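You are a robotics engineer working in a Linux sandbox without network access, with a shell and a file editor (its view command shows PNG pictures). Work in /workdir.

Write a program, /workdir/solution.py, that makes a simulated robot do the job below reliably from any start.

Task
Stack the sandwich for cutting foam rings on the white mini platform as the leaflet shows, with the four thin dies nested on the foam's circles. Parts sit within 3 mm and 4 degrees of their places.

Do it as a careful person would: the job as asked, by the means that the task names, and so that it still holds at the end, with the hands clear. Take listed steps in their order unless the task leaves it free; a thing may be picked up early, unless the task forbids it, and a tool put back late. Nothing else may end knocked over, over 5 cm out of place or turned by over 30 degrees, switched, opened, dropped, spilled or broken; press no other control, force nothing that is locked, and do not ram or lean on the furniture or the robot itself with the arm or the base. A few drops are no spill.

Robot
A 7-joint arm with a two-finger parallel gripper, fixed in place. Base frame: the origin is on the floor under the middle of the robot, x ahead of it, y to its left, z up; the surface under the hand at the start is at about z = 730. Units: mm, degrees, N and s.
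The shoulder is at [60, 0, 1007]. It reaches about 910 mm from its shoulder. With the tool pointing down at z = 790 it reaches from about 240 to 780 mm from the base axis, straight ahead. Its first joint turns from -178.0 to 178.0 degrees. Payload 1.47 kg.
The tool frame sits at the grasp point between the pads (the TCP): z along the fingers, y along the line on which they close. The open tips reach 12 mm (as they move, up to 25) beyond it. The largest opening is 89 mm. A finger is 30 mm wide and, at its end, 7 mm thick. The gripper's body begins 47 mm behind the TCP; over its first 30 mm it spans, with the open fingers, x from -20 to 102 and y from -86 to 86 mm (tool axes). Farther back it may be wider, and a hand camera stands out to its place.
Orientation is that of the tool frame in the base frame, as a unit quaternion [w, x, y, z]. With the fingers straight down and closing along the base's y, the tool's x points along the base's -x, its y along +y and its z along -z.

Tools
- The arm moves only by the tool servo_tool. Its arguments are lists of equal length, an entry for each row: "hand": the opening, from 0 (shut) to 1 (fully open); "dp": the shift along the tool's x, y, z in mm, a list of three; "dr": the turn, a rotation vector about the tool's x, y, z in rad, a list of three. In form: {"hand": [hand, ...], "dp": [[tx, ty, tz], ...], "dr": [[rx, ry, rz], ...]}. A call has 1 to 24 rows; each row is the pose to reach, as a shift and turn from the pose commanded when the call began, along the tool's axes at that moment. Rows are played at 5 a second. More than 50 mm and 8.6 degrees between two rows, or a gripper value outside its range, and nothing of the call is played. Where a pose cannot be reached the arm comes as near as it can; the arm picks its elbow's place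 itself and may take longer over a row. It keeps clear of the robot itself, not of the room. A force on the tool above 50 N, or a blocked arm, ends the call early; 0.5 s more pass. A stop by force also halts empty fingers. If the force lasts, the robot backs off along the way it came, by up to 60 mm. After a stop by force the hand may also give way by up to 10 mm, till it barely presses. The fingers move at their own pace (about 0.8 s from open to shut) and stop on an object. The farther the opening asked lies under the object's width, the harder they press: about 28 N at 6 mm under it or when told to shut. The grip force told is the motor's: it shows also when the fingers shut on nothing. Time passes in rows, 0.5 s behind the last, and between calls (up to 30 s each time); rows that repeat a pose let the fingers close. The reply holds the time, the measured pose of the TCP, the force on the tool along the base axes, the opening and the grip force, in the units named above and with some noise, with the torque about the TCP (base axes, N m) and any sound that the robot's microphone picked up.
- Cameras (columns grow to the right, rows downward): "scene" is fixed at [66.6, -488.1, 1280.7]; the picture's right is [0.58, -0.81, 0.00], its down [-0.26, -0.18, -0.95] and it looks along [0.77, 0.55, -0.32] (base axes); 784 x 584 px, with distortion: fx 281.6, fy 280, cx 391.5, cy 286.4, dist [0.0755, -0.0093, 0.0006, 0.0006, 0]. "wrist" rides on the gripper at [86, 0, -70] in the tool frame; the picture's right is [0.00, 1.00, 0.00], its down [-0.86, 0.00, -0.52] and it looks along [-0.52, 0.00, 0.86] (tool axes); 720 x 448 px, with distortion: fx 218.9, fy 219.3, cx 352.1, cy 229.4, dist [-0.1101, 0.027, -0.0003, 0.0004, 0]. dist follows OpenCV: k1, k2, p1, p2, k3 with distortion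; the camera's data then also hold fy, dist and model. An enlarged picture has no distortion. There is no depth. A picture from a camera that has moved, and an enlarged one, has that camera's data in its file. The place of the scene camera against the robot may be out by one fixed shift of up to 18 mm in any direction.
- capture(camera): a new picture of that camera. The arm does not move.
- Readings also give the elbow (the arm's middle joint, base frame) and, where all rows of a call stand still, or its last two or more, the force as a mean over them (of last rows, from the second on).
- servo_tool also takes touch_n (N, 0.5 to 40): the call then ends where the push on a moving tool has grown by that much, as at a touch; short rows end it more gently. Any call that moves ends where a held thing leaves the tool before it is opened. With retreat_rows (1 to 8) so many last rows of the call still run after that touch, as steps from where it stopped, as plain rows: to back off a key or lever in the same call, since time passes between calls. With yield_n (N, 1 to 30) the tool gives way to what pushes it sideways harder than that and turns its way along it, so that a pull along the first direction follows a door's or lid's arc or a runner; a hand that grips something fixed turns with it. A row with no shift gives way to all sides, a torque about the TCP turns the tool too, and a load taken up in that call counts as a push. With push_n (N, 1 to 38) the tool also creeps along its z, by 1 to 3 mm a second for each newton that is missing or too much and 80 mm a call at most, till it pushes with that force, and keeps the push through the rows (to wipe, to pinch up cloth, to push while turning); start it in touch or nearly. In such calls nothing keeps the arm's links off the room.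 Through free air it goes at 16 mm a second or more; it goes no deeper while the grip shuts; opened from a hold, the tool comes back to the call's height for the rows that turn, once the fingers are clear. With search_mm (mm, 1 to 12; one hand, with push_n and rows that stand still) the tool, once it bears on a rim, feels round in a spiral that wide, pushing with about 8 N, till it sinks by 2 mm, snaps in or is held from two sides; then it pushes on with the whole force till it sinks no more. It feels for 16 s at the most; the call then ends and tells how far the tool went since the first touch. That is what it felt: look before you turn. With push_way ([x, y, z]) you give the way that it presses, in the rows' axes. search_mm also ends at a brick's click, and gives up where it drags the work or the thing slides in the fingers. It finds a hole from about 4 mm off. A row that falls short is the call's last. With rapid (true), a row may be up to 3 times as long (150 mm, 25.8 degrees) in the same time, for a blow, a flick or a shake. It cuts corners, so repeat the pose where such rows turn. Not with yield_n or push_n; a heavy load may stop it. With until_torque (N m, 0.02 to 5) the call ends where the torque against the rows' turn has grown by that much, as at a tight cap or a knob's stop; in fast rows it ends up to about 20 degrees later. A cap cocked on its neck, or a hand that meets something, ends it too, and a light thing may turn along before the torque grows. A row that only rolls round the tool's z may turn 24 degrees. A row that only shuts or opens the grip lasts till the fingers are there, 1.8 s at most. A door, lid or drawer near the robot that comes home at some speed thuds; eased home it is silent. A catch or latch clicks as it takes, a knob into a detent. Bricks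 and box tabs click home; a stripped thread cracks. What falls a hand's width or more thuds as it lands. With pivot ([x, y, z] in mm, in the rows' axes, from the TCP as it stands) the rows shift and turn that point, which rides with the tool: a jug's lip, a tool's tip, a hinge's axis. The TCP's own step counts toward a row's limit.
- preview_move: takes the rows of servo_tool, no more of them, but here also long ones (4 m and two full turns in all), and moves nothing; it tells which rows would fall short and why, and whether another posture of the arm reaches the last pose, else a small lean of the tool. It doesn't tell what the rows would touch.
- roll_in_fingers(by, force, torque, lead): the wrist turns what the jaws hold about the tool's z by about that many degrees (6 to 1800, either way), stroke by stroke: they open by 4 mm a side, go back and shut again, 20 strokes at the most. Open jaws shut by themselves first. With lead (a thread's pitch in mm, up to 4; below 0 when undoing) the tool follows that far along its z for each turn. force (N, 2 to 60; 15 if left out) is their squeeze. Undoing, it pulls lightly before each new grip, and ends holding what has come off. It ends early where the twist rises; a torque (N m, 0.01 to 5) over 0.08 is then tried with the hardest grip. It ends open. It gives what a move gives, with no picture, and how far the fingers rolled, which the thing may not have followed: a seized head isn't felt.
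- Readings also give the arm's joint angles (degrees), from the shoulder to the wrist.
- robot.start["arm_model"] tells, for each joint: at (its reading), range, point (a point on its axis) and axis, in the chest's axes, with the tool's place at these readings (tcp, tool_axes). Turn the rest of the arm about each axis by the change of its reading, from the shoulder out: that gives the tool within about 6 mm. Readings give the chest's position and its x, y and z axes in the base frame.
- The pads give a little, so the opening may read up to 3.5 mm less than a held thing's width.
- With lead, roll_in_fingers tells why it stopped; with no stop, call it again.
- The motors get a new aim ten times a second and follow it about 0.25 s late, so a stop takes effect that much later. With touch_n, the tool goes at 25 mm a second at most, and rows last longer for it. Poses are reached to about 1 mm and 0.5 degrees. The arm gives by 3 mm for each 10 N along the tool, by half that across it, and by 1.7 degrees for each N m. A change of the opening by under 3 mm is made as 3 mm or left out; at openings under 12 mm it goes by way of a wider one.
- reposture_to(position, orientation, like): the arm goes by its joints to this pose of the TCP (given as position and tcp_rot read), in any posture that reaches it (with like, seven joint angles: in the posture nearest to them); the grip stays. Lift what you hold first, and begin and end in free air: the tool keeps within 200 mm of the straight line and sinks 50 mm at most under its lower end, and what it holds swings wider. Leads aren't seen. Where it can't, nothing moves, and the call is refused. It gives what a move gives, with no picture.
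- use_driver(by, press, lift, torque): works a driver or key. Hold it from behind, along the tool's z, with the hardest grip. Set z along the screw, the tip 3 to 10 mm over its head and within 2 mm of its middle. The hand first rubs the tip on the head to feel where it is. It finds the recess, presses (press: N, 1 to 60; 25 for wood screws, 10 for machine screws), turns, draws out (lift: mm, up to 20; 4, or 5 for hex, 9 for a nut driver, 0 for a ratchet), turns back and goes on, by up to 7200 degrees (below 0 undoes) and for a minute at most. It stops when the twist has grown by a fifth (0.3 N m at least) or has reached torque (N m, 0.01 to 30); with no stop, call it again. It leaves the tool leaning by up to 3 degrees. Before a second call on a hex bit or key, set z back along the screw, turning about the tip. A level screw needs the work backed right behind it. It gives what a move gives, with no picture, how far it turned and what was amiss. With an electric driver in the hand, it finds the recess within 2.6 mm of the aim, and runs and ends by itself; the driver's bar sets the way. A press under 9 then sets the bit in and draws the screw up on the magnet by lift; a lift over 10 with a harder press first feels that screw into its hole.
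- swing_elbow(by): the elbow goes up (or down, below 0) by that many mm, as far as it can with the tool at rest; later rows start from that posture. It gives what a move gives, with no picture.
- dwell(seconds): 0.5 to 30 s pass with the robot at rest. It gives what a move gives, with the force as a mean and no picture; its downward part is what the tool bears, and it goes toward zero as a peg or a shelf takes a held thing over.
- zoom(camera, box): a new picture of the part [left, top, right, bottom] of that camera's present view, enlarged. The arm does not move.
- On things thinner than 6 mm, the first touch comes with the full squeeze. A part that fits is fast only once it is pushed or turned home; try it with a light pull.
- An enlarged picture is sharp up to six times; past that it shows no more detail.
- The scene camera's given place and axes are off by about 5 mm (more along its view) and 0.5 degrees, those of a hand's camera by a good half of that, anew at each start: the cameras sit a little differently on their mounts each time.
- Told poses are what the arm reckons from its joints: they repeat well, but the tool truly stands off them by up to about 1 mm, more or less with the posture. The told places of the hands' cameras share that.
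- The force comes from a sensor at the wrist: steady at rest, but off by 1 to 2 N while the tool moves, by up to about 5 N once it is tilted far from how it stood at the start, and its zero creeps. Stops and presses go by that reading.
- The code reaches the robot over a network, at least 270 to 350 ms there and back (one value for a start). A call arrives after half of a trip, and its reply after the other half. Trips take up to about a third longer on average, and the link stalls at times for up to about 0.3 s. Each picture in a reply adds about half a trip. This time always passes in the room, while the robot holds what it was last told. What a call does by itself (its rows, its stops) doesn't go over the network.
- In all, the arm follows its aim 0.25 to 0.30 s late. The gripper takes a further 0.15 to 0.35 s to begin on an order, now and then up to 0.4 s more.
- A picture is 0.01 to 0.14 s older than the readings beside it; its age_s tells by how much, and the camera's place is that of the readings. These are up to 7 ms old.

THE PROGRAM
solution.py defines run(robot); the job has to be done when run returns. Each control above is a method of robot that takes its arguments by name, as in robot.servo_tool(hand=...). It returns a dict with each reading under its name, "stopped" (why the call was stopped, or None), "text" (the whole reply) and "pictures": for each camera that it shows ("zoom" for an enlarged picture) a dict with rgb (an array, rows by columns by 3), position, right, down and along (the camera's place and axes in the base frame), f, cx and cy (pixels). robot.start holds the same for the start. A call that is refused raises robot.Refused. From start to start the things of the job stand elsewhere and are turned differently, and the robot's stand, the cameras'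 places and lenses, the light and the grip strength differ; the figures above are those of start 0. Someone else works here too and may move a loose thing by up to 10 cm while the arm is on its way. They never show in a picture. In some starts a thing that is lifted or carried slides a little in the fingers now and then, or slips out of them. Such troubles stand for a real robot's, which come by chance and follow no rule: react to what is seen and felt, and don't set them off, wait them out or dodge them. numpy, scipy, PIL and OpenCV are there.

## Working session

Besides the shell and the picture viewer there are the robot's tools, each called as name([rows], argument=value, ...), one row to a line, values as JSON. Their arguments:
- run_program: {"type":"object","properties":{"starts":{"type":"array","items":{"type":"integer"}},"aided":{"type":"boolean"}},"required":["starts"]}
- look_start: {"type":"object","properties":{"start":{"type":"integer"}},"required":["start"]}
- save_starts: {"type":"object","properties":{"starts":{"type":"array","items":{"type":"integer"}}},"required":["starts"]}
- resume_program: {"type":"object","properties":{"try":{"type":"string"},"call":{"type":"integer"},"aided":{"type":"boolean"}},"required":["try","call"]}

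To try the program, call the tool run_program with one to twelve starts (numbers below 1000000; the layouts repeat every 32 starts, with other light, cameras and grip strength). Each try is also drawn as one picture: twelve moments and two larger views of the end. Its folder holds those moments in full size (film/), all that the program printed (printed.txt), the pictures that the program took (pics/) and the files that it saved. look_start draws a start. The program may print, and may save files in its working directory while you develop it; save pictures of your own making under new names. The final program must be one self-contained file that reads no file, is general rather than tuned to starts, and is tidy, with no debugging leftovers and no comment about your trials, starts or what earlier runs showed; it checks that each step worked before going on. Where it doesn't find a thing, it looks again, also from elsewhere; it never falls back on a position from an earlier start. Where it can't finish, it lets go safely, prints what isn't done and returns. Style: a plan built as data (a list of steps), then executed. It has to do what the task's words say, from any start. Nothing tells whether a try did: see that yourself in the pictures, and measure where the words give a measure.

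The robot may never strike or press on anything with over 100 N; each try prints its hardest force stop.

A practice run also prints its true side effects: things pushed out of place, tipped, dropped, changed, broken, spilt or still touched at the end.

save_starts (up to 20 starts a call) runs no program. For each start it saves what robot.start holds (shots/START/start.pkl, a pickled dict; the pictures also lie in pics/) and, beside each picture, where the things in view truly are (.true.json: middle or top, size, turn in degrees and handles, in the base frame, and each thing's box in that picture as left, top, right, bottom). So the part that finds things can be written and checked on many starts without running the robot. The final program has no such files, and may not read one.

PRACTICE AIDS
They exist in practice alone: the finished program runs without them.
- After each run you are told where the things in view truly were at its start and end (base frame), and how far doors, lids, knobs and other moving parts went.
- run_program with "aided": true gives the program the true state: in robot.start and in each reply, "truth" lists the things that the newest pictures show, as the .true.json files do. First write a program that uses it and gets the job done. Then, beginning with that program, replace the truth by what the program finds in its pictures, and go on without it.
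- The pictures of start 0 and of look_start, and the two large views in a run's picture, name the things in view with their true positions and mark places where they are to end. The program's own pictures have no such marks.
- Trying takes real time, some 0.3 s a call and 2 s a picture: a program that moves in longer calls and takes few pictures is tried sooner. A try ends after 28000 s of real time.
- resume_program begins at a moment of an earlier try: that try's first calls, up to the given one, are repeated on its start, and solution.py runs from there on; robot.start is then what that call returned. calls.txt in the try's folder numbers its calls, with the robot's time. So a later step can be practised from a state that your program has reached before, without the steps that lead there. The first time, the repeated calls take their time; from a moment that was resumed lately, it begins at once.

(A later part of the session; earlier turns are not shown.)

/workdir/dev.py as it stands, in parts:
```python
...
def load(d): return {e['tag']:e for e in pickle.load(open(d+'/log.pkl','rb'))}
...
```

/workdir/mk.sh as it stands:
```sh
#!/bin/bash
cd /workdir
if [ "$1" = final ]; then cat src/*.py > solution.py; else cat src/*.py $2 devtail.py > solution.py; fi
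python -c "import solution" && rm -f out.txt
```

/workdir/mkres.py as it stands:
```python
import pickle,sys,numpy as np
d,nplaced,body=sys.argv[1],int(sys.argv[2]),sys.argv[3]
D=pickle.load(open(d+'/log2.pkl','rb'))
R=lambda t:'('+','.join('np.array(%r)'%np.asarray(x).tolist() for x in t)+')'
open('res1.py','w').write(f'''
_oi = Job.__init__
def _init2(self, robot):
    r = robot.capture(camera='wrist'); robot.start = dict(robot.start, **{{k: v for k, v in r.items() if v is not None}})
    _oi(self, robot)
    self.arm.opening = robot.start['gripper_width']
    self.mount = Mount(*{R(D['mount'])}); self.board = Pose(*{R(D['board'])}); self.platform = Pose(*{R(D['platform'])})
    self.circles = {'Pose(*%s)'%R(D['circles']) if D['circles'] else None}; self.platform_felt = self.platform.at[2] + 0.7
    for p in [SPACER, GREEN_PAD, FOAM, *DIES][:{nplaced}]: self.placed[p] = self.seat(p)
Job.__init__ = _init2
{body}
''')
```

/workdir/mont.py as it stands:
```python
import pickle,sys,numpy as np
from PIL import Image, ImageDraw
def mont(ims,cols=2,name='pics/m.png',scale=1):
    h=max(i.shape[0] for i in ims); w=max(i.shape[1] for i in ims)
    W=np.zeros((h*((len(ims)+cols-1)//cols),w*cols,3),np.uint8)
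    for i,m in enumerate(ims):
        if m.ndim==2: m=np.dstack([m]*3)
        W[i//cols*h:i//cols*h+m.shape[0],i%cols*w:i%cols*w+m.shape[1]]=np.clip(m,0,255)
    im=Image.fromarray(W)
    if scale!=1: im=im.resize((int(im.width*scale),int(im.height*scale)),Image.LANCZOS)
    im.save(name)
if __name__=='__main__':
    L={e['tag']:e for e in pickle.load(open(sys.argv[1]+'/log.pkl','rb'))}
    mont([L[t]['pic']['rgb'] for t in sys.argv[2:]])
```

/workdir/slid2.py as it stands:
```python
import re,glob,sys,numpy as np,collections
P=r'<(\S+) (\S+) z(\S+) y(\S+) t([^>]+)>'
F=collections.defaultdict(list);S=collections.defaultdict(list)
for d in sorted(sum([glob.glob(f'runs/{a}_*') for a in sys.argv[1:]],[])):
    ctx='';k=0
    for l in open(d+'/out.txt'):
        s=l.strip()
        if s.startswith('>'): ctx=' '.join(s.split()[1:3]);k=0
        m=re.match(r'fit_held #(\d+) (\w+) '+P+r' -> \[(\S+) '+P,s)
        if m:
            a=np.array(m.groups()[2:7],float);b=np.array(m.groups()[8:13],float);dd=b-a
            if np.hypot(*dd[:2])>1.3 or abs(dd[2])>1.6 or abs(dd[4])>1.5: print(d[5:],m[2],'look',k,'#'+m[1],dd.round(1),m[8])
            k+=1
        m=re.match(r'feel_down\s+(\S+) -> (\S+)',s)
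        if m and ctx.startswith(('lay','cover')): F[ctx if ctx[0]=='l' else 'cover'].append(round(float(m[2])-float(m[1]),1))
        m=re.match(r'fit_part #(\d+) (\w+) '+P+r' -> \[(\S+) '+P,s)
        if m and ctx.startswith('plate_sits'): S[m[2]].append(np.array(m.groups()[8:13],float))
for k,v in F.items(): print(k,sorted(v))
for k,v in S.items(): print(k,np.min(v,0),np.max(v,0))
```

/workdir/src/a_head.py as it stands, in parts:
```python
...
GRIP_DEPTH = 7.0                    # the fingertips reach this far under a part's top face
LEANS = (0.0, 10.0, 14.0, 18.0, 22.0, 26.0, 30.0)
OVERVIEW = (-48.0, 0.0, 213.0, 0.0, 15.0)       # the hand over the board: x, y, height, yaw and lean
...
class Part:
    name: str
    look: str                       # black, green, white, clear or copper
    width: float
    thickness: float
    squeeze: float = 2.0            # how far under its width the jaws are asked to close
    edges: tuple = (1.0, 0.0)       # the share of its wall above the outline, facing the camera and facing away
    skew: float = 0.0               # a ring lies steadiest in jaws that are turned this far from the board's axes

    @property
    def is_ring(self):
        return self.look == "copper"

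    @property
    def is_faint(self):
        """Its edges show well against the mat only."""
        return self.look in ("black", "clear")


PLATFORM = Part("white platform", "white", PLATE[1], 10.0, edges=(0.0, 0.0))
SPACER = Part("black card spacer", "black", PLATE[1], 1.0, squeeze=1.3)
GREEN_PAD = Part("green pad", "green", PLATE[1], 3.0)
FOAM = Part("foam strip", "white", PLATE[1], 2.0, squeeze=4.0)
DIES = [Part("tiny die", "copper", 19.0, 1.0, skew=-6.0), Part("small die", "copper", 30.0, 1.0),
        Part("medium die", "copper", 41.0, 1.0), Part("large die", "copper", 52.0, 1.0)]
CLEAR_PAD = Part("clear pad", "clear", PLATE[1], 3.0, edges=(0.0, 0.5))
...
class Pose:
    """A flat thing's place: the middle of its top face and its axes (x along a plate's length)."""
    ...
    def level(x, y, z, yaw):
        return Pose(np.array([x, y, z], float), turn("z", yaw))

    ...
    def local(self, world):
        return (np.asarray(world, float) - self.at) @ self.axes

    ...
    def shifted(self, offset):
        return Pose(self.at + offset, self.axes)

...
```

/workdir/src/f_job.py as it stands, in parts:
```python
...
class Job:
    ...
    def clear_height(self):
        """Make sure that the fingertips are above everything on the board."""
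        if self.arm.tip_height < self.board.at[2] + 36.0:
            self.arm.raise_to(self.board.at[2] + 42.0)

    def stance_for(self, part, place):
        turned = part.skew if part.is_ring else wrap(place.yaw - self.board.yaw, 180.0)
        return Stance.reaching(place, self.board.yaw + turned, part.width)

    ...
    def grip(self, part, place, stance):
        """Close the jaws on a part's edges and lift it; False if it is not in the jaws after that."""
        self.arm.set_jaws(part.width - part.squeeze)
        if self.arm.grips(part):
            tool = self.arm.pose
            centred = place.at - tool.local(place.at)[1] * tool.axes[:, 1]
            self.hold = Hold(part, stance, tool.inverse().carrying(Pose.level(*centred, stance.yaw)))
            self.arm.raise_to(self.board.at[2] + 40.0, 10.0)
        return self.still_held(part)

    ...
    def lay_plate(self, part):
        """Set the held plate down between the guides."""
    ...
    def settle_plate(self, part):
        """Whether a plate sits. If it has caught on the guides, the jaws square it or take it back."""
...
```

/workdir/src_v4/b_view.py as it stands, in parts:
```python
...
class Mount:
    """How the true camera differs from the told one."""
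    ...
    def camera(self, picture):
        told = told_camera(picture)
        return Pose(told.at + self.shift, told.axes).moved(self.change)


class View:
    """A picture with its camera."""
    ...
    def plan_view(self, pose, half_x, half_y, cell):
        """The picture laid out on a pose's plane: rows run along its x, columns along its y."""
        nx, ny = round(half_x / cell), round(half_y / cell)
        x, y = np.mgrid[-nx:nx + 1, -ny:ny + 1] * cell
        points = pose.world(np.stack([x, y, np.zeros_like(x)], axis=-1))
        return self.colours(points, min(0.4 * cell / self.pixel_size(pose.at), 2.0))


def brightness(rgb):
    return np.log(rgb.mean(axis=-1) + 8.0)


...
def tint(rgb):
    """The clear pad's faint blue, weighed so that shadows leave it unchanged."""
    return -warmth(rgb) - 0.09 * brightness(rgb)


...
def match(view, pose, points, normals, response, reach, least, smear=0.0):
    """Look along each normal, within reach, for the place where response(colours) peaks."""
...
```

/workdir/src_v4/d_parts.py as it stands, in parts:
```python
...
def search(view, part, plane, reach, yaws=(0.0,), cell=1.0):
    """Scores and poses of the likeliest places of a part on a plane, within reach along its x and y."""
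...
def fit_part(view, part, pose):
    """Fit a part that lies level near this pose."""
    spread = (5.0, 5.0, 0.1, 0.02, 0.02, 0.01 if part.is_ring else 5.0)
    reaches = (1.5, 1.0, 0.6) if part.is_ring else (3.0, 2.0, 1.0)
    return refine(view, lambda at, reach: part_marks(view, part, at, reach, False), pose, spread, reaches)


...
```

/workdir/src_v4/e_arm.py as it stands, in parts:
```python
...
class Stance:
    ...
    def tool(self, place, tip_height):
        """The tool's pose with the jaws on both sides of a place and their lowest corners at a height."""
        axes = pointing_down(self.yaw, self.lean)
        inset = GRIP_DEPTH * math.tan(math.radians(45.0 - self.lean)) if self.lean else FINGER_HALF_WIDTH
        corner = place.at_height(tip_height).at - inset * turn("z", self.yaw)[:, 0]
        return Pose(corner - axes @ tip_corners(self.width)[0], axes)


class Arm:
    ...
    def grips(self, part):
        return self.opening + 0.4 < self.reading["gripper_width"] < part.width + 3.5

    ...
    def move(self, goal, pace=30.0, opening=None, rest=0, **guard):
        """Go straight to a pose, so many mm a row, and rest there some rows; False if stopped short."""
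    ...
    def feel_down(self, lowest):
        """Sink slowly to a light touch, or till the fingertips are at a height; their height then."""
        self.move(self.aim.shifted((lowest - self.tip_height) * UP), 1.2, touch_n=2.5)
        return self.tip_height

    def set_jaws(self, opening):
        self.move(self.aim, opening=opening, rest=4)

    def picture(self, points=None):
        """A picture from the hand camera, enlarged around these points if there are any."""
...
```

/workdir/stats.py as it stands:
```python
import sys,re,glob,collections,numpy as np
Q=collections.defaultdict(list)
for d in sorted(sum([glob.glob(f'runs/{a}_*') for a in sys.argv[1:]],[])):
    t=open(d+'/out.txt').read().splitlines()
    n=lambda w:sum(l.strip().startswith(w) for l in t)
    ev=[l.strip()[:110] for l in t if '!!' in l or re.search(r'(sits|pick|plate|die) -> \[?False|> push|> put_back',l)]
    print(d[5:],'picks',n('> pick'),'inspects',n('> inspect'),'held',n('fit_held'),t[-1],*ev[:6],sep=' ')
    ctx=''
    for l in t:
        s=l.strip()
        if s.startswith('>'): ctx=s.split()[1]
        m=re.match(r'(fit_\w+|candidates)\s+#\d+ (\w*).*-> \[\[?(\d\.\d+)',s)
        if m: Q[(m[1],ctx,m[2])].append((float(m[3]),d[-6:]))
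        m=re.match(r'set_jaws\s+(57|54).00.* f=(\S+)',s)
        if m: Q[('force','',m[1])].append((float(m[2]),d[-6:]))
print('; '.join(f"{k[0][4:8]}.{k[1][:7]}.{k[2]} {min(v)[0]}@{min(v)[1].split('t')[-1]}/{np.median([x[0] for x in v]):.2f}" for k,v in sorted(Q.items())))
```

View /workdir/runs/035_start120/film.png

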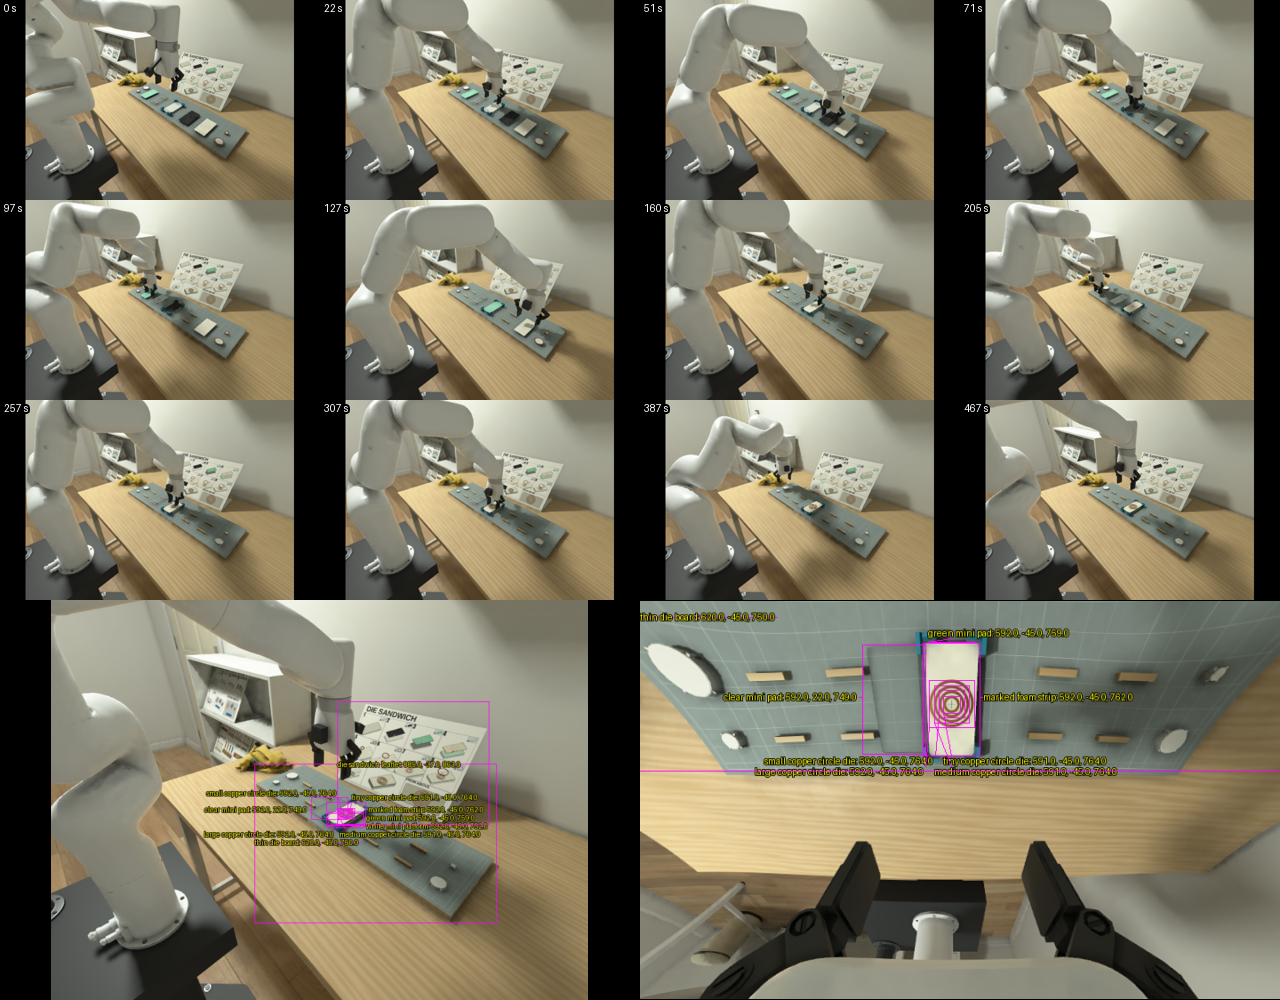

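```bash
cd /workdir && sed -n '158,240p' runs/035_start120/calls.txt | cut -c1-200 | tr '\n' ';'; echo; ls runs/035_start120/pics | grep png | tail -32 | tr '\n' ' '; cat dev.py
```

```text
158 301.9 s zoom;159 303.5 s servo_tool;160 303.9 s zoom;161 306.7 s servo_tool;162 308.0 s servo_tool;163 309.7 s servo_tool;164 310.1 s zoom;165 312.1 s servo_tool;166 312.5 s zoom;167 314.6 s servo_tool;168 319.8 s servo_tool;169 321.1 s servo_tool;170 327.8 s servo_tool;171 329.5 s servo_tool;172 329.9 s zoom;173 331.9 s servo_tool;174 334.4 s servo_tool;175 336.6 s servo_tool;176 340.3 s servo_tool;177 341.5 s servo_tool;178 343.2 s servo_tool;179 346.5 s servo_tool;180 349.0 s servo_tool;181 351.2 s servo_tool;182 352.5 s servo_tool;183 354.7 s servo_tool;184 358.4 s servo_tool;185 359.7 s servo_tool;186 361.4 s servo_tool;187 364.7 s servo_tool;188 367.2 s servo_tool;189 369.4 s servo_tool;190 370.7 s servo_tool;191 372.4 s servo_tool;192 376.0 s servo_tool;193 377.2 s servo_tool;194 379.1 s servo_tool;195 379.5 s zoom;196 381.7 s servo_tool;197 382.1 s capture;198 387.4 s servo_tool;199 387.8 s zoom;200 393.7 s servo_tool;201 395.6 s servo_tool;202 396.0 s zoom;203 400.0 s servo_tool;204 400.4 s capture;205 403.5 s servo_tool;206 403.8 s zoom;207 406.6 s servo_tool;208 406.9 s zoom;209 408.8 s servo_tool;210 409.2 s capture;211 414.5 s servo_tool;212 414.8 s zoom;213 418.9 s servo_tool;214 419.3 s zoom;215 424.4 s servo_tool;216 424.7 s capture;217 429.9 s servo_tool;218 430.2 s zoom;219 431.7 s servo_tool;220 432.1 s zoom;221 436.2 s servo_tool;222 436.5 s capture;223 439.8 s servo_tool;224 440.1 s zoom;225 441.4 s servo_tool;226 441.8 s zoom;227 446.1 s servo_tool;228 446.4 s zoom;229 450.7 s servo_tool;230 451.1 s capture;231 455.4 s servo_tool;232 455.7 s zoom;233 461.6 s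 servo_tool;234 462.7 s servo_tool;235 463.1 s zoom;236 467.2 s servo_tool;
162_zoom.png 168_zoom.png 170_zoom.png 175_zoom.png 177_zoom.png 184_zoom.png 189_zoom.png 191_zoom.png 193_zoom.png 198_zoom.png 200_zoom.png 207_zoom.png 232_zoom.png 234_wrist.png 237_zoom.png 240_zoom.png 242_wrist.png 244_zoom.png 246_zoom.png 249_wrist.png 251_zoom.png 253_zoom.png 255_wrist.png 257_zoom.png 260_zoom.png 262_wrist.png 264_zoom.png 266_zoom.png 268_zoom.png 270_wrist.png 273_zoom.png 276_zoom.png import pickle,glob,json,sys,time,warnings
src=''.join(open(f).read() for f in sorted(glob.glob('/workdir/src/*.py')))
DEBUG={}
exec(compile(src,'all.py','exec'))
from mont import mont
np.set_printoptions(precision=2,suppress=True,linewidth=170)
def load(d): return {e['tag']:e for e in pickle.load(open(d+'/log.pkl','rb'))}
RUNS=sorted(glob.glob('runs/008*')+glob.glob('runs/010*')+glob.glob('runs/011*'))
KEY={'black':SPACER,'green':GREEN_PAD,'marked':FOAM,'tiny':DIES[0],'small':DIES[1],'medium':DIES[2],'large':DIES[3],'clear':CLEAR_PAD}
def setup(d):
    L=load(d)
    tags=['start']+[f'cal{i}' for i in range(5)]
    sh=told_shift([L[t]['pic'] for t in tags],[np.array(L[t]['position']) for t in tags])
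    b=find_board(View(L['cal0']['pic'],Mount.as_told()))
    m,B=calibrate([L[t]['pic'] for t in tags[1:]],sh,b)
    return m,B
def cached(d,C={}):
    import os
    if not C and os.path.exists('cal2.pkl'): C.update(pickle.load(open('cal2.pkl','rb')))
    if d not in C:
        m,B=setup(d); C[d]=(m.shift,m.change,B.at,B.axes,m.gains); pickle.dump(C,open('cal2.pkl','wb'))
    a=C[d]; return Mount(a[0],a[1],a[4]),Pose(a[2],a[3])
def draw(v,items,gain=1):
    im=np.clip(v.picture['rgb']*float(gain),0,255).astype(np.uint8).copy()
    for pts,col in items:
        for u in v.pixels(pts):
            if np.all(np.abs(u)<3000): cv2.circle(im,(int(round(u[0]*16)),int(round(u[1]*16))),12,col,-1,cv2.LINE_AA,4)
    return im
def true_pose(T,part,B=None):
    return Pose.level(*T['centre'][:2],(T['foot_top_z'][0]+T['foot_top_z'][1])/2+part.thickness/2,T['yaw']+90)
from PIL import Image
def load2(d):
    D=pickle.load(open(d+'/log2.pkl','rb')); L={}
    fs=sorted(glob.glob(d+'/pics/*.png'))
    fs=[f for f in fs if not f.split('/')[-1].startswith('000_')]
    assert len(fs)==len(D['log']),(len(fs),len(D['log']))
    for e,f in zip(D['log'],fs):
        e['file']=f; L[e['tag']]=e
    m=Mount(*D['mount'])
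    def V(n):
        e=L[n]
        if 'rgb' not in e['pic']: e['pic']['rgb']=np.array(Image.open(e['file']).convert('RGB'))
        return View(e['pic'],m)
    return L,V,Pose(*D['board']),D['platform'] and Pose(*D['platform'])
```

```bash
cd /workdir && for s in 119 121 122 114; do tail -24 runs/035_start$s/calls.txt | awk '{printf "%s:%.1f%s ", $1, $2-p, substr($4,1,1); p=$2} END{print ""}'; done; cat > solution.py <<'E'
def run(robot):
    print(robot.start["text"][:700])
    r = robot.capture(camera="wrist")
    print([(t["centre"], t["foot_top_z"], t["yaw"], t["tilt"]) for t in r["truth"] if t["name"].startswith("clear")])
E
```

```text
153:282.5s 154:1.3s 155:1.6s 156:0.3z 157:2.1s 158:0.3z 159:1.6s 160:5.4s 161:1.2s 162:2.7s 163:1.7s 164:0.3z 165:2.1s 166:1.3s 167:1.3s 168:2.7s 169:2.2s 170:1.3s 171:2.2s 172:3.5s 173:1.2s 174:1.7s 175:0.4z 176:2.3s 
158:302.4z 159:2.6s 160:1.3s 161:1.6s 162:0.3z 163:2.2s 164:0.3z 165:2.2s 166:5.1s 167:1.3s 168:6.6s 169:1.7s 170:0.3z 171:2.3s 172:1.3s 173:2.5s 174:2.3s 175:1.3s 176:1.6s 177:3.2s 178:1.3s 179:1.7s 180:0.4z 181:2.3s 
148:272.7z 149:2.6s 150:1.3s 151:1.5s 152:0.3z 153:2.1s 154:0.3z 155:1.6s 156:5.1s 157:1.2s 158:2.7s 159:1.6s 160:0.3z 161:2.1s 162:1.2s 163:2.8s 164:2.3s 165:1.2s 166:1.7s 167:3.1s 168:1.2s 169:1.7s 170:0.3z 171:2.1s 
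161:282.1s 162:0.3z 163:2.0s 164:0.3z 165:2.0s 166:5.1s 167:1.2s 168:2.2s 169:1.7s 170:0.3z 171:2.0s 172:1.2s 173:1.2s 174:1.3s 175:1.2s 176:2.6s 177:2.0s 178:1.2s 179:1.7s 180:3.1s 181:1.2s 182:1.6s 183:0.3z 184:2.1s 
```

resume_program(try="035_start120", call=171, aided=true)

```text
start 120: the program ran to its end; ended at 330 s after 1 calls; force stops 0; side effects: ds pad top is still touched; picture: runs/036_start120/film.png
truly, at the start (base frame, mm): black card spacer middle [592.0, -170.0, 756.0], turned -90.0 degrees; green mini pad middle [592.0, 180.0, 757.0], turned -90.0 degrees; marked foam strip middle [592.0, -270.0, 757.0], turned -90.0 degrees; tiny copper circle die middle [630.0, -360.0, 757.0], turned -90.0 degrees; small copper circle die middle [555.0, 270.0, 757.0], turned -90.0 degrees; medium copper circle die middle [555.0, -360.0, 757.0], turned -90.0 degrees; large copper circle die middle [630.0, 270.0, 757.0], turned -90.0 degrees; clear mini pad middle [592.0, 80.0, 757.0], turned -90.0 degrees; white mini platform middle [592.0, -45.0, 752.0], turned -90.0 degrees; thin die board middle [620.0, -45.0, 750.0], turned -90.0 degrees
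truly, at the end (base frame, mm): black card spacer middle [593.0, -45.0, 757.0], turned -90.0 degrees; green mini pad middle [592.0, -45.0, 759.0], turned -90.0 degrees; marked foam strip middle [592.0, -45.0, 762.0], turned -90.0 degrees; tiny copper circle die middle [591.0, -45.0, 764.0], turned -89.0 degrees; small copper circle die middle [592.0, -45.0, 764.0], turned -90.0 degrees; medium copper circle die middle [592.0, -45.0, 764.0], turned -90.0 degrees; large copper circle die middle [591.0, -45.0, 764.0], turned -90.0 degrees; clear mini pad middle [592.0, 80.0, 793.0], turned -90.0 degrees; white mini platform middle [592.0, -45.0, 752.0], turned -90.0 degrees; thin die board middle [620.0, -45.0, 750.0], turned -90.0 degrees; die sandwich leaflet middle [885.0, -37.0, 863.0], turned -87.0 degrees; yellow t-shirt middle [635.0, 466.0, 758.0], its own corners (two of the hem, then the upper outer ends) [[698.0, 448.0, 732.0], [669.0, 535.0, 732.0], [639.0, 562.0, 731.0], [679.0, 384.0, 731.0]], the middle of its top edge [535.0, 487.0, 732.0], 21% lying open
clock: 329.5
position: [592.4, 81.1, 808.6]
tcp_rot: [0.0, 1.0, 0.001, 0.0]
contact_force: [0.4, 0.3, -0.4]
torque: [-0.04, 0.07, 0.0]
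gripper_width: 57.9
finger_force: 4.7
joint angles: [6.5, 24.9, 2.3, 111.6, -1.4, 43.5, 9.5]
elbow: [230.1, 21.0, 1251.0]
joints allow a turn about the tool's z of: [200.0, -220.0]
chest position: [0.1, 0.1, 1006.8]
chest axes: [[1.0, 0.0, 0.0], [0.0, 1.0, 0.0], [0.0, 0.0, 1.0]]
[([592.0, 80.0, 793.0], [791.0, 794.0], -90.0, 0)]
```

resume_program(try="035_start120", call=173, aided=true)

```text
start 120: the program ran to its end; ended at 333 s after 1 calls; force stops 0; side effects: none; picture: runs/037_start120/film.png
truly, at the start (base frame, mm): black card spacer middle [592.0, -170.0, 756.0], turned -90.0 degrees; green mini pad middle [592.0, 180.0, 757.0], turned -90.0 degrees; marked foam strip middle [592.0, -270.0, 757.0], turned -90.0 degrees; tiny copper circle die middle [630.0, -360.0, 757.0], turned -90.0 degrees; small copper circle die middle [555.0, 270.0, 757.0], turned -90.0 degrees; medium copper circle die middle [555.0, -360.0, 757.0], turned -90.0 degrees; large copper circle die middle [630.0, 270.0, 757.0], turned -90.0 degrees; clear mini pad middle [592.0, 80.0, 757.0], turned -90.0 degrees; white mini platform middle [592.0, -45.0, 752.0], turned -90.0 degrees; thin die board middle [620.0, -45.0, 750.0], turned -90.0 degrees
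truly, at the end (base frame, mm): black card spacer middle [593.0, -45.0, 757.0], turned -90.0 degrees; green mini pad middle [592.0, -45.0, 759.0], turned -90.0 degrees; marked foam strip middle [592.0, -45.0, 762.0], turned -90.0 degrees; tiny copper circle die middle [591.0, -45.0, 764.0], turned -89.0 degrees; small copper circle die middle [592.0, -45.0, 764.0], turned -90.0 degrees; medium copper circle die middle [592.0, -45.0, 764.0], turned -90.0 degrees; large copper circle die middle [591.0, -45.0, 764.0], turned -90.0 degrees; clear mini pad middle [592.0, 22.0, 749.0], turned -90.0 degrees; white mini platform middle [592.0, -45.0, 752.0], turned -90.0 degrees; thin die board middle [620.0, -45.0, 750.0], turned -90.0 degrees; die sandwich leaflet middle [885.0, -37.0, 863.0], turned -87.0 degrees
clock: 331.9
position: [592.3, -32.3, 808.1]
tcp_rot: [-0.001, 1.0, 0.002, -0.001]
contact_force: [0.7, 0.5, -0.3]
torque: [-0.07, 0.12, 0.0]
gripper_width: 55.5
finger_force: 0.1
joint angles: [-3.2, 24.1, -0.3, 112.9, 0.3, 43.0, -3.9]
elbow: [227.1, -10.0, 1253.0]
joints allow a turn about the tool's z of: [220.0, -210.0]
chest position: [0.1, 0.1, 1006.8]
chest axes: [[1.0, 0.0, 0.0], [0.0, 1.0, 0.0], [0.0, 0.0, 1.0]]
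stopped in row 5: the held thing left the tool; the commanded pose is now the measured one
[([592.0, 22.0, 749.0], [747.0, 750.0], -90.0, 0)]
```

```bash
cd /workdir && cp final_v3.py solution.py
```

```text
(no output)
```

```bash
cd /workdir && python - <<'E'
import re,glob,collections,numpy as np
F=collections.defaultdict(list)
for d in sorted(glob.glob('runs/015_*')+glob.glob('runs/020_*')+glob.glob('runs/022_*')):
    ctx=''
    for l in open(d+'/out.txt'):
        s=l.strip()
        if s.startswith('>'): ctx=' '.join(s.split()[1:3])
        m=re.match(r'set_jaws\s+(\S+) .* w=(\S+) f=(\S+)',s)
        if m and ctx.startswith('pick'): F[(ctx.split()[1],m[1])].append((float(m[3]),float(m[2]),d[-2:]))
for k,v in F.items(): print(k,' '.join(f'{f:.0f}/{w}' for f,w,s in sorted(v)))
E
```

```text
('black', '57.00') 0/58.0 1/58.0 1/58.4 1/58.0 2/58.0 2/58.0 2/58.0 2/58.0 2/58.0 2/57.9 2/58.0 2/58.0 2/58.1 2/57.9 2/58.0 2/58.0 2/58.0 2/57.9 2/57.9 2/58.0 3/58.0 3/58.1 3/58.0 3/58.0
('green', '56.00') 3/58.0 4/58.0 4/58.0 4/58.0 17/58.0 17/58.0 18/58.0 18/58.0 18/58.0 18/58.0 18/58.0 18/58.0 18/58.1 18/58.1 18/57.9 18/58.0 18/58.0 18/58.0 18/58.0 18/57.9 18/58.0 18/58.0 18/58.0 18/57.9 18/57.9 18/58.0 18/58.0 18/58.0 18/58.0 18/57.9 18/57.9 18/58.0 18/58.0 18/58.1 19/58.0 19/58.1
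('foam', '54.00') 7/58.0 8/58.0 8/58.0 8/58.0 8/58.0 8/57.9 8/58.0 8/58.1 8/58.0 9/58.0 9/58.0 9/58.0 9/58.0 9/58.0 10/57.9 10/58.0 10/58.0 10/58.0 11/58.0 11/58.0 11/58.0 11/58.0 11/58.1 11/58.0 11/57.9 12/58.0 13/58.0 13/58.0 13/57.9 13/58.0 14/57.9 14/58.0 14/57.9 14/58.1 14/58.0 14/58.1
('tiny', '17.00') 3/18.9 3/18.8 3/18.7 3/18.8 17/18.7 17/18.7 17/18.8 17/18.7 17/18.9 18/18.8 18/18.7 18/18.7 18/18.7 18/18.8 18/18.8 18/18.8 18/18.9 18/18.9 18/18.9 18/18.9 18/18.7 18/18.8 18/18.9 18/18.9 18/18.8 18/18.8 18/18.9 18/18.8 18/18.9 18/18.9 18/18.9 18/18.9 18/18.9 18/18.8 18/18.7 19/18.8
('small', '28.00') 3/30.0 3/30.0 4/30.0 4/30.1 17/29.9 17/29.7 17/29.5 17/29.6 17/29.5 17/29.7 18/29.5 18/29.6 18/29.6 18/29.7 18/29.4 18/29.5 18/29.7 18/29.7 18/30.0 18/29.5 18/29.6 18/29.6 18/29.6 18/30.0 18/29.6 18/29.6 18/29.6 18/29.6 18/29.7 18/29.5 18/29.6 18/30.1 18/29.5 18/29.6 18/29.5 18/29.5
('medium', '39.00') 3/40.8 3/40.9 3/40.7 3/40.8 17/40.7 17/40.7 18/40.8 18/40.8 18/40.8 18/40.6 18/40.8 18/40.7 18/40.7 18/40.8 18/40.7 18/40.8 18/40.8 18/40.9 18/40.7 18/40.8 18/40.8 18/40.7 18/40.8 18/40.8 18/40.8 18/40.9 18/40.8 18/40.8 18/41.0 18/40.8 18/40.8 19/40.8 19/40.7 19/40.8 19/40.9 19/40.8
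('large', '50.00') 4/52.0 4/52.0 4/52.0 5/51.9 17/52.0 17/51.8 17/51.9 18/52.1 18/52.0 18/52.0 18/52.0 18/52.0 18/51.9 18/51.9 18/52.0 18/52.0 18/51.5 18/51.6 18/52.0 18/52.1 18/52.1 18/51.6 18/51.9 18/51.9 18/52.0 18/52.0 18/52.1 18/52.0 18/52.1 18/52.1 18/52.0 18/52.0 18/52.0 18/52.0 19/51.9 20/51.9
('clear', '56.00') 4/58.0 4/58.0 4/58.0 5/58.0 17/58.0 17/58.0 17/58.0 17/57.9 17/58.0 17/58.0 17/58.1 18/57.9 18/58.0 18/58.1 18/58.0 18/58.0 18/58.0 18/58.1 18/58.1 18/57.9 18/58.0 18/58.0 18/57.9 18/57.9 18/58.0 18/58.0 18/58.0 18/58.0 18/58.0 18/58.0 18/57.9 18/58.0 18/58.0 18/58.0 18/58.0 19/58.0
('black', '56.70') 1/58.0 2/58.0 2/58.0 2/58.1 3/57.9 3/58.0 3/58.0 4/58.0 4/57.9 26/58.1 26/58.0 27/58.0
```

```bash
cd /workdir && python - <<'E'
import re,glob,collections,numpy as np
for d in sorted(glob.glob('runs/015_*')+glob.glob('runs/020_*')+glob.glob('runs/022_*')+glob.glob('runs/034_*')):
    ctx='';o=[]
    for l in open(d+'/out.txt'):
        s=l.strip()
        if s.startswith('>'): ctx=' '.join(s.split()[1:3])
        m=re.match(r'set_jaws\s+(\S+) .* w=(\S+) f=(\S+)',s)
        if m and (ctx.startswith('pick') or '034' in d and float(m[1])<20): o.append(round(float(m[3])))
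    if '034' in d or min(o[1],*o[3:])<10 or o[0]>10: print(d[5:],o)
E
grep -n "6\.[0-9] s" /dev/null; for d in runs/027_* runs/029_* runs/031_* runs/035_*; do awk -v d=$d '{t=$2-p; p=$2; if (t>6.2 && t<7.2 && $1>25) s=s" "$1} END{if (s) print d, s}' $d/calls.txt; done
```

```text
015_start56 [1, 4, 11, 3, 3, 3, 4, 4]
015_start58 [2, 4, 10, 3, 4, 3, 5, 5]
022_start77 [2, 4, 8, 3, 3, 3, 4, 4]
022_start78 [26, 18, 14, 18, 18, 18, 18, 17]
022_start79 [26, 18, 10, 18, 18, 18, 18, 18]
022_start83 [27, 18, 13, 18, 18, 18, 18, 18]
022_start87 [2, 3, 8, 3, 4, 3, 4, 4]
034_start100 [18, 18, 16, 18, 18, 16, 17, 18, 16, 18, 18, 16, 18, 18, 16, 18, 18, 17]
034_start101 [3, 4, 19, 3, 4, 20, 3, 1]
034_start55 [17, 17, 18, 18, 17, 17, 17, 17, 18, 18, 17, 18, 18, 17, 18, 17, 17, 18]
034_start59 [19, 18, 22, 18, 18, 19, 18, 18, 19, 17, 18, 19, 18, 18, 19, 18, 18, 19]
034_start86 [18, 19, 17, 18, 18, 17, 18, 18, 16, 17, 18, 16, 18, 18, 16, 18, 18, 16]
034_start89 [4, 4, 20, 3, 4, 20, 4, 4, 20, 4, 4, 20, 3, 4, 19, 4, 4, 20]
runs/027_start89  109 126 149 168
runs/027_start91  45 110 133 154 173
runs/027_start92  26 93 139 160 181
runs/027_start98  88 107 151 172
runs/029_start101  91 116 137 156
runs/029_start105  26 44 90 109 130 147 168
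runs/031_start101  87 106 125 144 161
runs/031_start89  88 132 153 172
runs/035_start115  26 126 143 162
runs/035_start116  91 112 181
runs/035_start120  46 109 130 149 170
runs/035_start121  88 128 147 168
```

```bash
cd /workdir && python - <<'E'
p='src/a_head.py'
s=open(p).read()
s=s.replace('Part("small die", "copper", 30.0, 1.0),','Part("small die", "copper", 30.0, 1.0, skew=-6.0),')
old="""    squeeze: float = 2.0            # how far under its width the jaws are asked to close
"""
new="""    squeezes: tuple = (2.0, 6.0)    # how far under its width the jaws may be asked to close, gentlest first
"""
assert old in s; s=s.replace(old,new)
s=s.replace("squeeze=1.3)","squeezes=(1.3,))").replace("squeeze=4.0)","squeezes=(4.0,))")
s=s.replace("""LEANS = (""","""FIRM_GRIP = 10.0
LEANS = (""")
open(p,'w').write(s)
p='src/f_job.py'
s=open(p).read()
old="""        self.arm.set_jaws(part.width - part.squeeze)
        if self.arm.grips(part):
"""
new="""        for squeeze in part.squeezes:
            self.arm.set_jaws(part.width - squeeze)
            if self.arm.reading["finger_force"] > FIRM_GRIP:
                break
        if self.arm.grips(part):
"""
assert old in s; s=s.replace(old,new)
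open(p,'w').write(s)
E
./mk.sh dev
```

```text
(no output)
```

run_program(starts=[120,121])

```text
start 120: the program ran to its end; ended at 350 s after 183 calls; force stops 0; side effects: none; picture: runs/038_start120/film.png
truly, at the start (base frame, mm): black card spacer middle [592.0, -170.0, 756.0], turned -90.0 degrees; green mini pad middle [592.0, 180.0, 757.0], turned -90.0 degrees; marked foam strip middle [592.0, -270.0, 757.0], turned -90.0 degrees; tiny copper circle die middle [630.0, -360.0, 757.0], turned -90.0 degrees; small copper circle die middle [555.0, 270.0, 757.0], turned -90.0 degrees; medium copper circle die middle [555.0, -360.0, 757.0], turned -90.0 degrees; large copper circle die middle [630.0, 270.0, 757.0], turned -90.0 degrees; clear mini pad middle [592.0, 80.0, 757.0], turned -90.0 degrees; white mini platform middle [592.0, -45.0, 752.0], turned -90.0 degrees; thin die board middle [620.0, -45.0, 750.0], turned -90.0 degrees
truly, at the end (base frame, mm): green mini pad middle [593.0, -45.0, 759.0], turned -90.0 degrees; marked foam strip middle [592.0, -45.0, 762.0], turned -90.0 degrees; tiny copper circle die middle [592.0, -45.0, 763.0], turned -89.0 degrees; small copper circle die middle [592.0, -45.0, 763.0], turned -90.0 degrees; medium copper circle die middle [591.0, -45.0, 763.0], turned -90.0 degrees; large copper circle die middle [591.0, -44.0, 763.0], turned -90.0 degrees; clear mini pad middle [592.0, -45.0, 765.0], turned -90.0 degrees; white mini platform middle [593.0, -45.0, 752.0], turned -90.0 degrees; thin die board middle [620.0, -45.0, 750.0], turned -90.0 degrees; die sandwich leaflet middle [885.0, -37.0, 863.0], turned -87.0 degrees
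The sandwich is stacked.

start 121: the program ran to its end; ended at 353 s after 181 calls; force stops 0; side effects: none; picture: runs/038_start121/film.png
truly, at the start (base frame, mm): black card spacer middle [542.0, -320.0, 756.0], turned -90.0 degrees; green mini pad middle [542.0, 30.0, 757.0], turned -90.0 degrees; marked foam strip middle [542.0, -420.0, 757.0], turned -90.0 degrees; tiny copper circle die middle [580.0, -510.0, 757.0], turned -90.0 degrees; small copper circle die middle [505.0, 120.0, 757.0], turned -90.0 degrees; medium copper circle die middle [505.0, -510.0, 757.0], turned -90.0 degrees; large copper circle die middle [580.0, 120.0, 757.0], turned -90.0 degrees; clear mini pad middle [542.0, -70.0, 757.0], turned -90.0 degrees; white mini platform middle [542.0, -195.0, 752.0], turned -90.0 degrees; thin die board middle [570.0, -195.0, 750.0], turned -90.0 degrees
truly, at the end (base frame, mm): green mini pad middle [542.0, -195.0, 759.0], turned -90.0 degrees; marked foam strip middle [542.0, -195.0, 762.0], turned -90.0 degrees; tiny copper circle die middle [542.0, -195.0, 763.0], turned -87.0 degrees; small copper circle die middle [542.0, -195.0, 763.0], turned -90.0 degrees; medium copper circle die middle [542.0, -195.0, 763.0], turned -90.0 degrees; large copper circle die middle [542.0, -195.0, 763.0], turned -90.0 degrees; clear mini pad middle [543.0, -195.0, 765.0], turned -90.0 degrees; white mini platform middle [542.0, -195.0, 752.0], turned -90.0 degrees; thin die board middle [570.0, -195.0, 750.0], turned -90.0 degrees; die sandwich leaflet middle [839.0, -292.0, 863.0], turned -83.0 degrees
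The sandwich is stacked.
```

```bash
cd /workdir && python stats.py 038 | cut -c1-400; grep -h -E "set_jaws" runs/038_start120/out.txt | awk '{printf "%s/%s ", $2, $6}'; python slid2.py 038 | head -8 | cut -c1-120
```

```text
038_start120 picks 8 inspects 9 held 20 clock 350.0
038_start121 picks 8 inspects 9 held 19 clock 352.8
idat..black 0.33@121/0.79; idat..clear 0.28@120/0.40; idat..foam 0.29@120/0.43; idat..green 0.85@121/0.90; idat..large 0.97@121/0.97; idat..medium 1.0@120/1.00; idat..small 0.57@121/0.59; idat..tiny 0.11@120/0.55; idat..white 0.99@120/0.99; idat.inspect.black 0.42@120/0.65; idat.inspect.clear 0.33@121/0.50; idat.inspect.foam 0.37@120/0.72; idat.inspect.green 0.4@120/0.69; idat.inspect.large 1.0@12
56.70/f=1.8 68.00/f=0.1 56.00/f=2.9 52.00/f=19.4 68.00/f=0.1 54.00/f=7.5 68.00/f=0.0 17.00/f=2.1 13.00/f=18.4 29.00/f=0.1 28.00/f=2.9 24.00/f=20.1 40.00/f=0.0 39.00/f=3.8 35.00/f=19.8 51.00/f=0.1 50.00/f=3.5 46.00/f=19.6 62.00/f=0.0 56.00/f=3.2 52.00/f=19.4 68.00/f=0.1 038_start120 tiny look 1 #93 [-0.3  0.2  2.3  0.   1.3] 1.00
038_start121 medium look 1 #137 [ 0.   0.  -2.3  0.  -0.1] 0.92
038_start121 clear look 0 #170 [-1.3  0.3  0.2  0.   1. ] 0.93
lay_plate black [0.2, 0.4]
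lay_plate green [0.4, 0.7]
lay_plate foam [-0.2, 0.2]
lay_plate clear [0.4, 0.6]
black [ 2.000e-01 -2.000e-01  7.579e+02  0.000e+00  0.000e+00] [3.000e-01 4.000e-01 7.588e+02 2.000e-01 0.000e+00]
```

```bash
cd /workdir && cat mont.py | head -20; cat > t120.py <<'E'
exec(open('dev.py').read())
D=pickle.load(open('runs/038_start120/log2.pkl','rb'))
m=Mount(*D['mount']); B=Pose(*D['board']); P=Pose(*D['platform'])
def V(name):
    f='runs/035_start120/pics/'+name
    p=json.load(open(f+'.json')); p['rgb']=np.array(Image.open(f+'.png').convert('RGB'))
    return View(p,m)
T=Pose.level(592,22,750,0)
names=[f.split('/')[-1][:-4] for f in sorted(glob.glob('runs/035_start120/pics/*.png'))]
names=[n for n in names if int(n[:3])>=232]
E
cat > t1.py <<'E'
exec(open('t120.py').read())
ims=[]
for n in names:
    v=V(n); pk=search(v,CLEAR_PAD,T,np.array([30.,30.]),(-3.,0.,3.))
    s,p=fit_part(v,CLEAR_PAD,T)
    print(n,'cam',P.local(v.camera.at).round(0),[(round(a,2),T.local(b.at)[:2].round(0).tolist()) for a,b in pk[:3]],round(s,2),T.local(p.at).round(1))
E
python t1.py 2>&1 | grep -v Warn | head -40
```

```text
import pickle,sys,numpy as np
from PIL import Image, ImageDraw
def mont(ims,cols=2,name='pics/m.png',scale=1):
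    h=max(i.shape[0] for i in ims); w=max(i.shape[1] for i in ims)
    W=np.zeros((h*((len(ims)+cols-1)//cols),w*cols,3),np.uint8)
    for i,m in enumerate(ims):
        if m.ndim==2: m=np.dstack([m]*3)
        W[i//cols*h:i//cols*h+m.shape[0],i%cols*w:i%cols*w+m.shape[1]]=np.clip(m,0,255)
    im=Image.fromarray(W)
    if scale!=1: im=im.resize((int(im.width*scale),int(im.height*scale)),Image.LANCZOS)
    im.save(name)
if __name__=='__main__':
    L={e['tag']:e for e in pickle.load(open(sys.argv[1]+'/log.pkl','rb'))}
    mont([L[t]['pic']['rgb'] for t in sys.argv[2:]])
232_zoom cam [ 86. 124. 126.] [(0.29, [0.0, 15.0]), (0.24, [-15.0, 13.0]), (0.19, [0.0, 26.0])] 0.2 [1.7 2.2 0. ]
234_wrist cam [ 45. 238. 204.] [(0.15, [5.0, -5.0])] 0.12 [-3.3  2.7  0. ]
237_zoom cam [ 52. 424. 128.] [] 0.0 [0. 0. 0.]
240_zoom cam [-17.  17. 126.] [(0.13, [-1.0, 20.0])] 0.36 [-2.5  2.6  0. ]
242_wrist cam [ 45.  -2. 203.] [(0.13, [-2.0, 14.0])] 0.33 [2.8 2.5 0. ]
244_zoom cam [ 87.  61. 127.] [(0.24, [0.0, -3.0]), (0.21, [0.0, 14.0]), (0.16, [0.0, -24.0])] 0.43 [ 2. -2. -0.]
246_zoom cam [  -1. -170.  126.] [] 0.0 [0. 0. 0.]
249_wrist cam [  46. -242.  202.] [(0.31, [-1.0, 2.0]), (0.19, [-17.0, 1.0]), (0.18, [-1.0, 16.0])] 0.36 [1.4 5.2 0. ]
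251_zoom cam [  26. -189.  125.] [] 0.0 [0. 0. 0.]
253_zoom cam [  40. -310.  125.] [] 0.0 [0. 0. 0.]
255_wrist cam [-42. 238. 212.] [(0.18, [-1.0, -27.0])] 0.26 [ 2.2  3.6 -0. ]
257_zoom cam [ 53. 425. 128.] [] 0.0 [0. 0. 0.]
260_zoom cam [ 31. 428. 128.] [] 0.0 [0. 0. 0.]
262_wrist cam [-42.  -2. 211.] [] 0.23 [2.6 2.4 0. ]
264_zoom cam [ 82.  63. 127.] [(0.19, [0.0, -2.0]), (0.19, [0.0, 22.0]), (0.17, [-0.0, -24.0])] 0.41 [ 1.6 -1.7  0. ]
266_zoom cam [ 93.  65. 127.] [(0.19, [0.0, 24.0]), (0.18, [-0.0, -2.0]), (0.15, [0.0, 13.0])] 0.41 [ 1.4 -1.8  0. ]
268_zoom cam [ 61. -95. 126.] [] 0.09 [ 1.1 -0.   0. ]
270_wrist cam [ -42. -242.  211.] [(0.23, [-17.0, 1.0]), (0.23, [-29.0, 0.0]), (0.16, [-6.0, 0.0])] 0.38 [-2.4  5.5  0. ]
273_zoom cam [-28. -10. 127.] [] 0.0 [0. 0. 0.]
276_zoom cam [ -37. -189.  126.] [] 0.0 [0. 0. 0.]
```

```bash
cd /workdir && cat > t1.py <<'E'
exec(open('t120.py').read())
v=V('244_zoom'); pv=np.nan_to_num(v.plan_view(T,90,80,0.35))
def norm(a,lo,hi): return np.clip((a-lo)/(hi-lo),0,1)*255
t=cv2.GaussianBlur(tint(pv),(0,0),2); b=brightness(pv); c=np.median(t[200:300,200:260]); cb=np.median(b[200:300,200:260])
mont([pv,norm(t,c-0.05,c+0.05),norm(b,cb-0.4,cb+0.4)],3)
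E
python t1.py 2>&1 | grep -v Warn
```

```text
(no output)
```

View /workdir/pics/m.png

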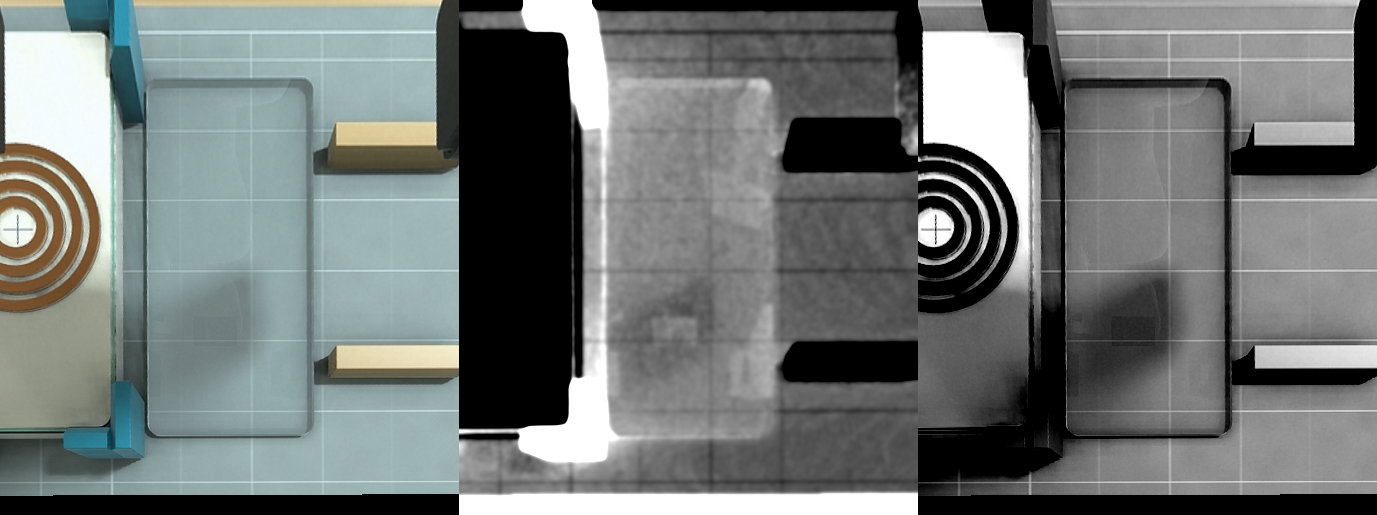

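```bash
cd /workdir && cat > exp_body.py <<'E'
def experiment(self):
    part, arm = CLEAR_PAD, self.arm
    self.clear_height()
    arm.picture()
    t = _TR['clear']; place = Pose.level(*t['centre'][:2], self.board.at[2] + 3, t['yaw'] + 90)
    stance = self.stance_for(part, place)
    for aside in (0.0, 3.0, 4.0, 5.0, 5.5):
        self.clear_height()
        at = place.shifted(aside * place.axes[:, 1])
        arm.move(stance.tool(at, self.board.at[2] + 40), opening=part.width + 13.0, rest=3)
        arm.move(stance.tool(at, self.board.at[2] + 22), 15.0)
        floor = arm.feel_down(self.board.at[2] - 5.0)
        arm.picture(); t = _TR['clear']
        print(aside, round(floor - self.board.at[2], 1), t['centre'], t['yaw'], t['tilt'], _TR['marked']['centre'])
        if floor < self.board.at[2] + 2:
            arm.move(stance.tool(at, floor + 0.2), rest=1)
            print(self.grip(part, place, stance), arm.reading['gripper_width'], arm.reading['finger_force'])
            arm.picture(); t = _TR['clear']; print(t['centre'], t['yaw'], t['tilt'], arm.tip_height)
            if self.hold: self.lay_plate(part); print(self.settle_plate(part))
            break
PLAN = [('x', experiment)]
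Job.experiment = experiment
E
python mkres.py runs/038_start120 7 "$(cat exp_body.py)"; ./mk.sh dev res1.py
```

```text
(no output)
```

resume_program(try="035_start120", call=173, aided=true)

```text
start 120: the program ran to its end; ended at 377 s after 28 calls; force stops 0; side effects: none; picture: runs/039_start120/film.png
truly, at the start (base frame, mm): black card spacer middle [592.0, -170.0, 756.0], turned -90.0 degrees; green mini pad middle [592.0, 180.0, 757.0], turned -90.0 degrees; marked foam strip middle [592.0, -270.0, 757.0], turned -90.0 degrees; tiny copper circle die middle [630.0, -360.0, 757.0], turned -90.0 degrees; small copper circle die middle [555.0, 270.0, 757.0], turned -90.0 degrees; medium copper circle die middle [555.0, -360.0, 757.0], turned -90.0 degrees; large copper circle die middle [630.0, 270.0, 757.0], turned -90.0 degrees; clear mini pad middle [592.0, 80.0, 757.0], turned -90.0 degrees; white mini platform middle [592.0, -45.0, 752.0], turned -90.0 degrees; thin die board middle [620.0, -45.0, 750.0], turned -90.0 degrees
truly, at the end (base frame, mm): green mini pad middle [592.0, -45.0, 759.0], turned -90.0 degrees; marked foam strip middle [592.0, -45.0, 762.0], turned -90.0 degrees; tiny copper circle die middle [592.0, -45.0, 764.0], turned -89.0 degrees; small copper circle die middle [592.0, -45.0, 764.0], turned -90.0 degrees; medium copper circle die middle [592.0, -45.0, 764.0], turned -90.0 degrees; large copper circle die middle [592.0, -45.0, 764.0], turned -90.0 degrees; clear mini pad middle [592.0, 22.0, 749.0], turned -90.0 degrees; white mini platform middle [593.0, -45.0, 752.0], turned -90.0 degrees; thin die board middle [620.0, -45.0, 750.0], turned -90.0 degrees; die sandwich leaflet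 middle [885.0, -37.0, 863.0], turned -87.0 degrees
0.0 16.5 [592.0, 22.0, 749.0] -90.0 0 [592.0, -45.0, 762.0]
3.0 15.2 [592.0, 22.0, 749.0] -90.0 0 [592.0, -45.0, 762.0]
4.0 15.3 [592.0, 22.0, 749.0] -90.0 0 [592.0, -45.0, 762.0]
5.0 8.9 [592.0, 22.0, 749.0] -90.0 0 [592.0, -45.0, 762.0]
5.5 8.6 [592.0, 22.0, 749.0] -90.0 0 [592.0, -45.0, 762.0]
The sandwich is stacked.
```

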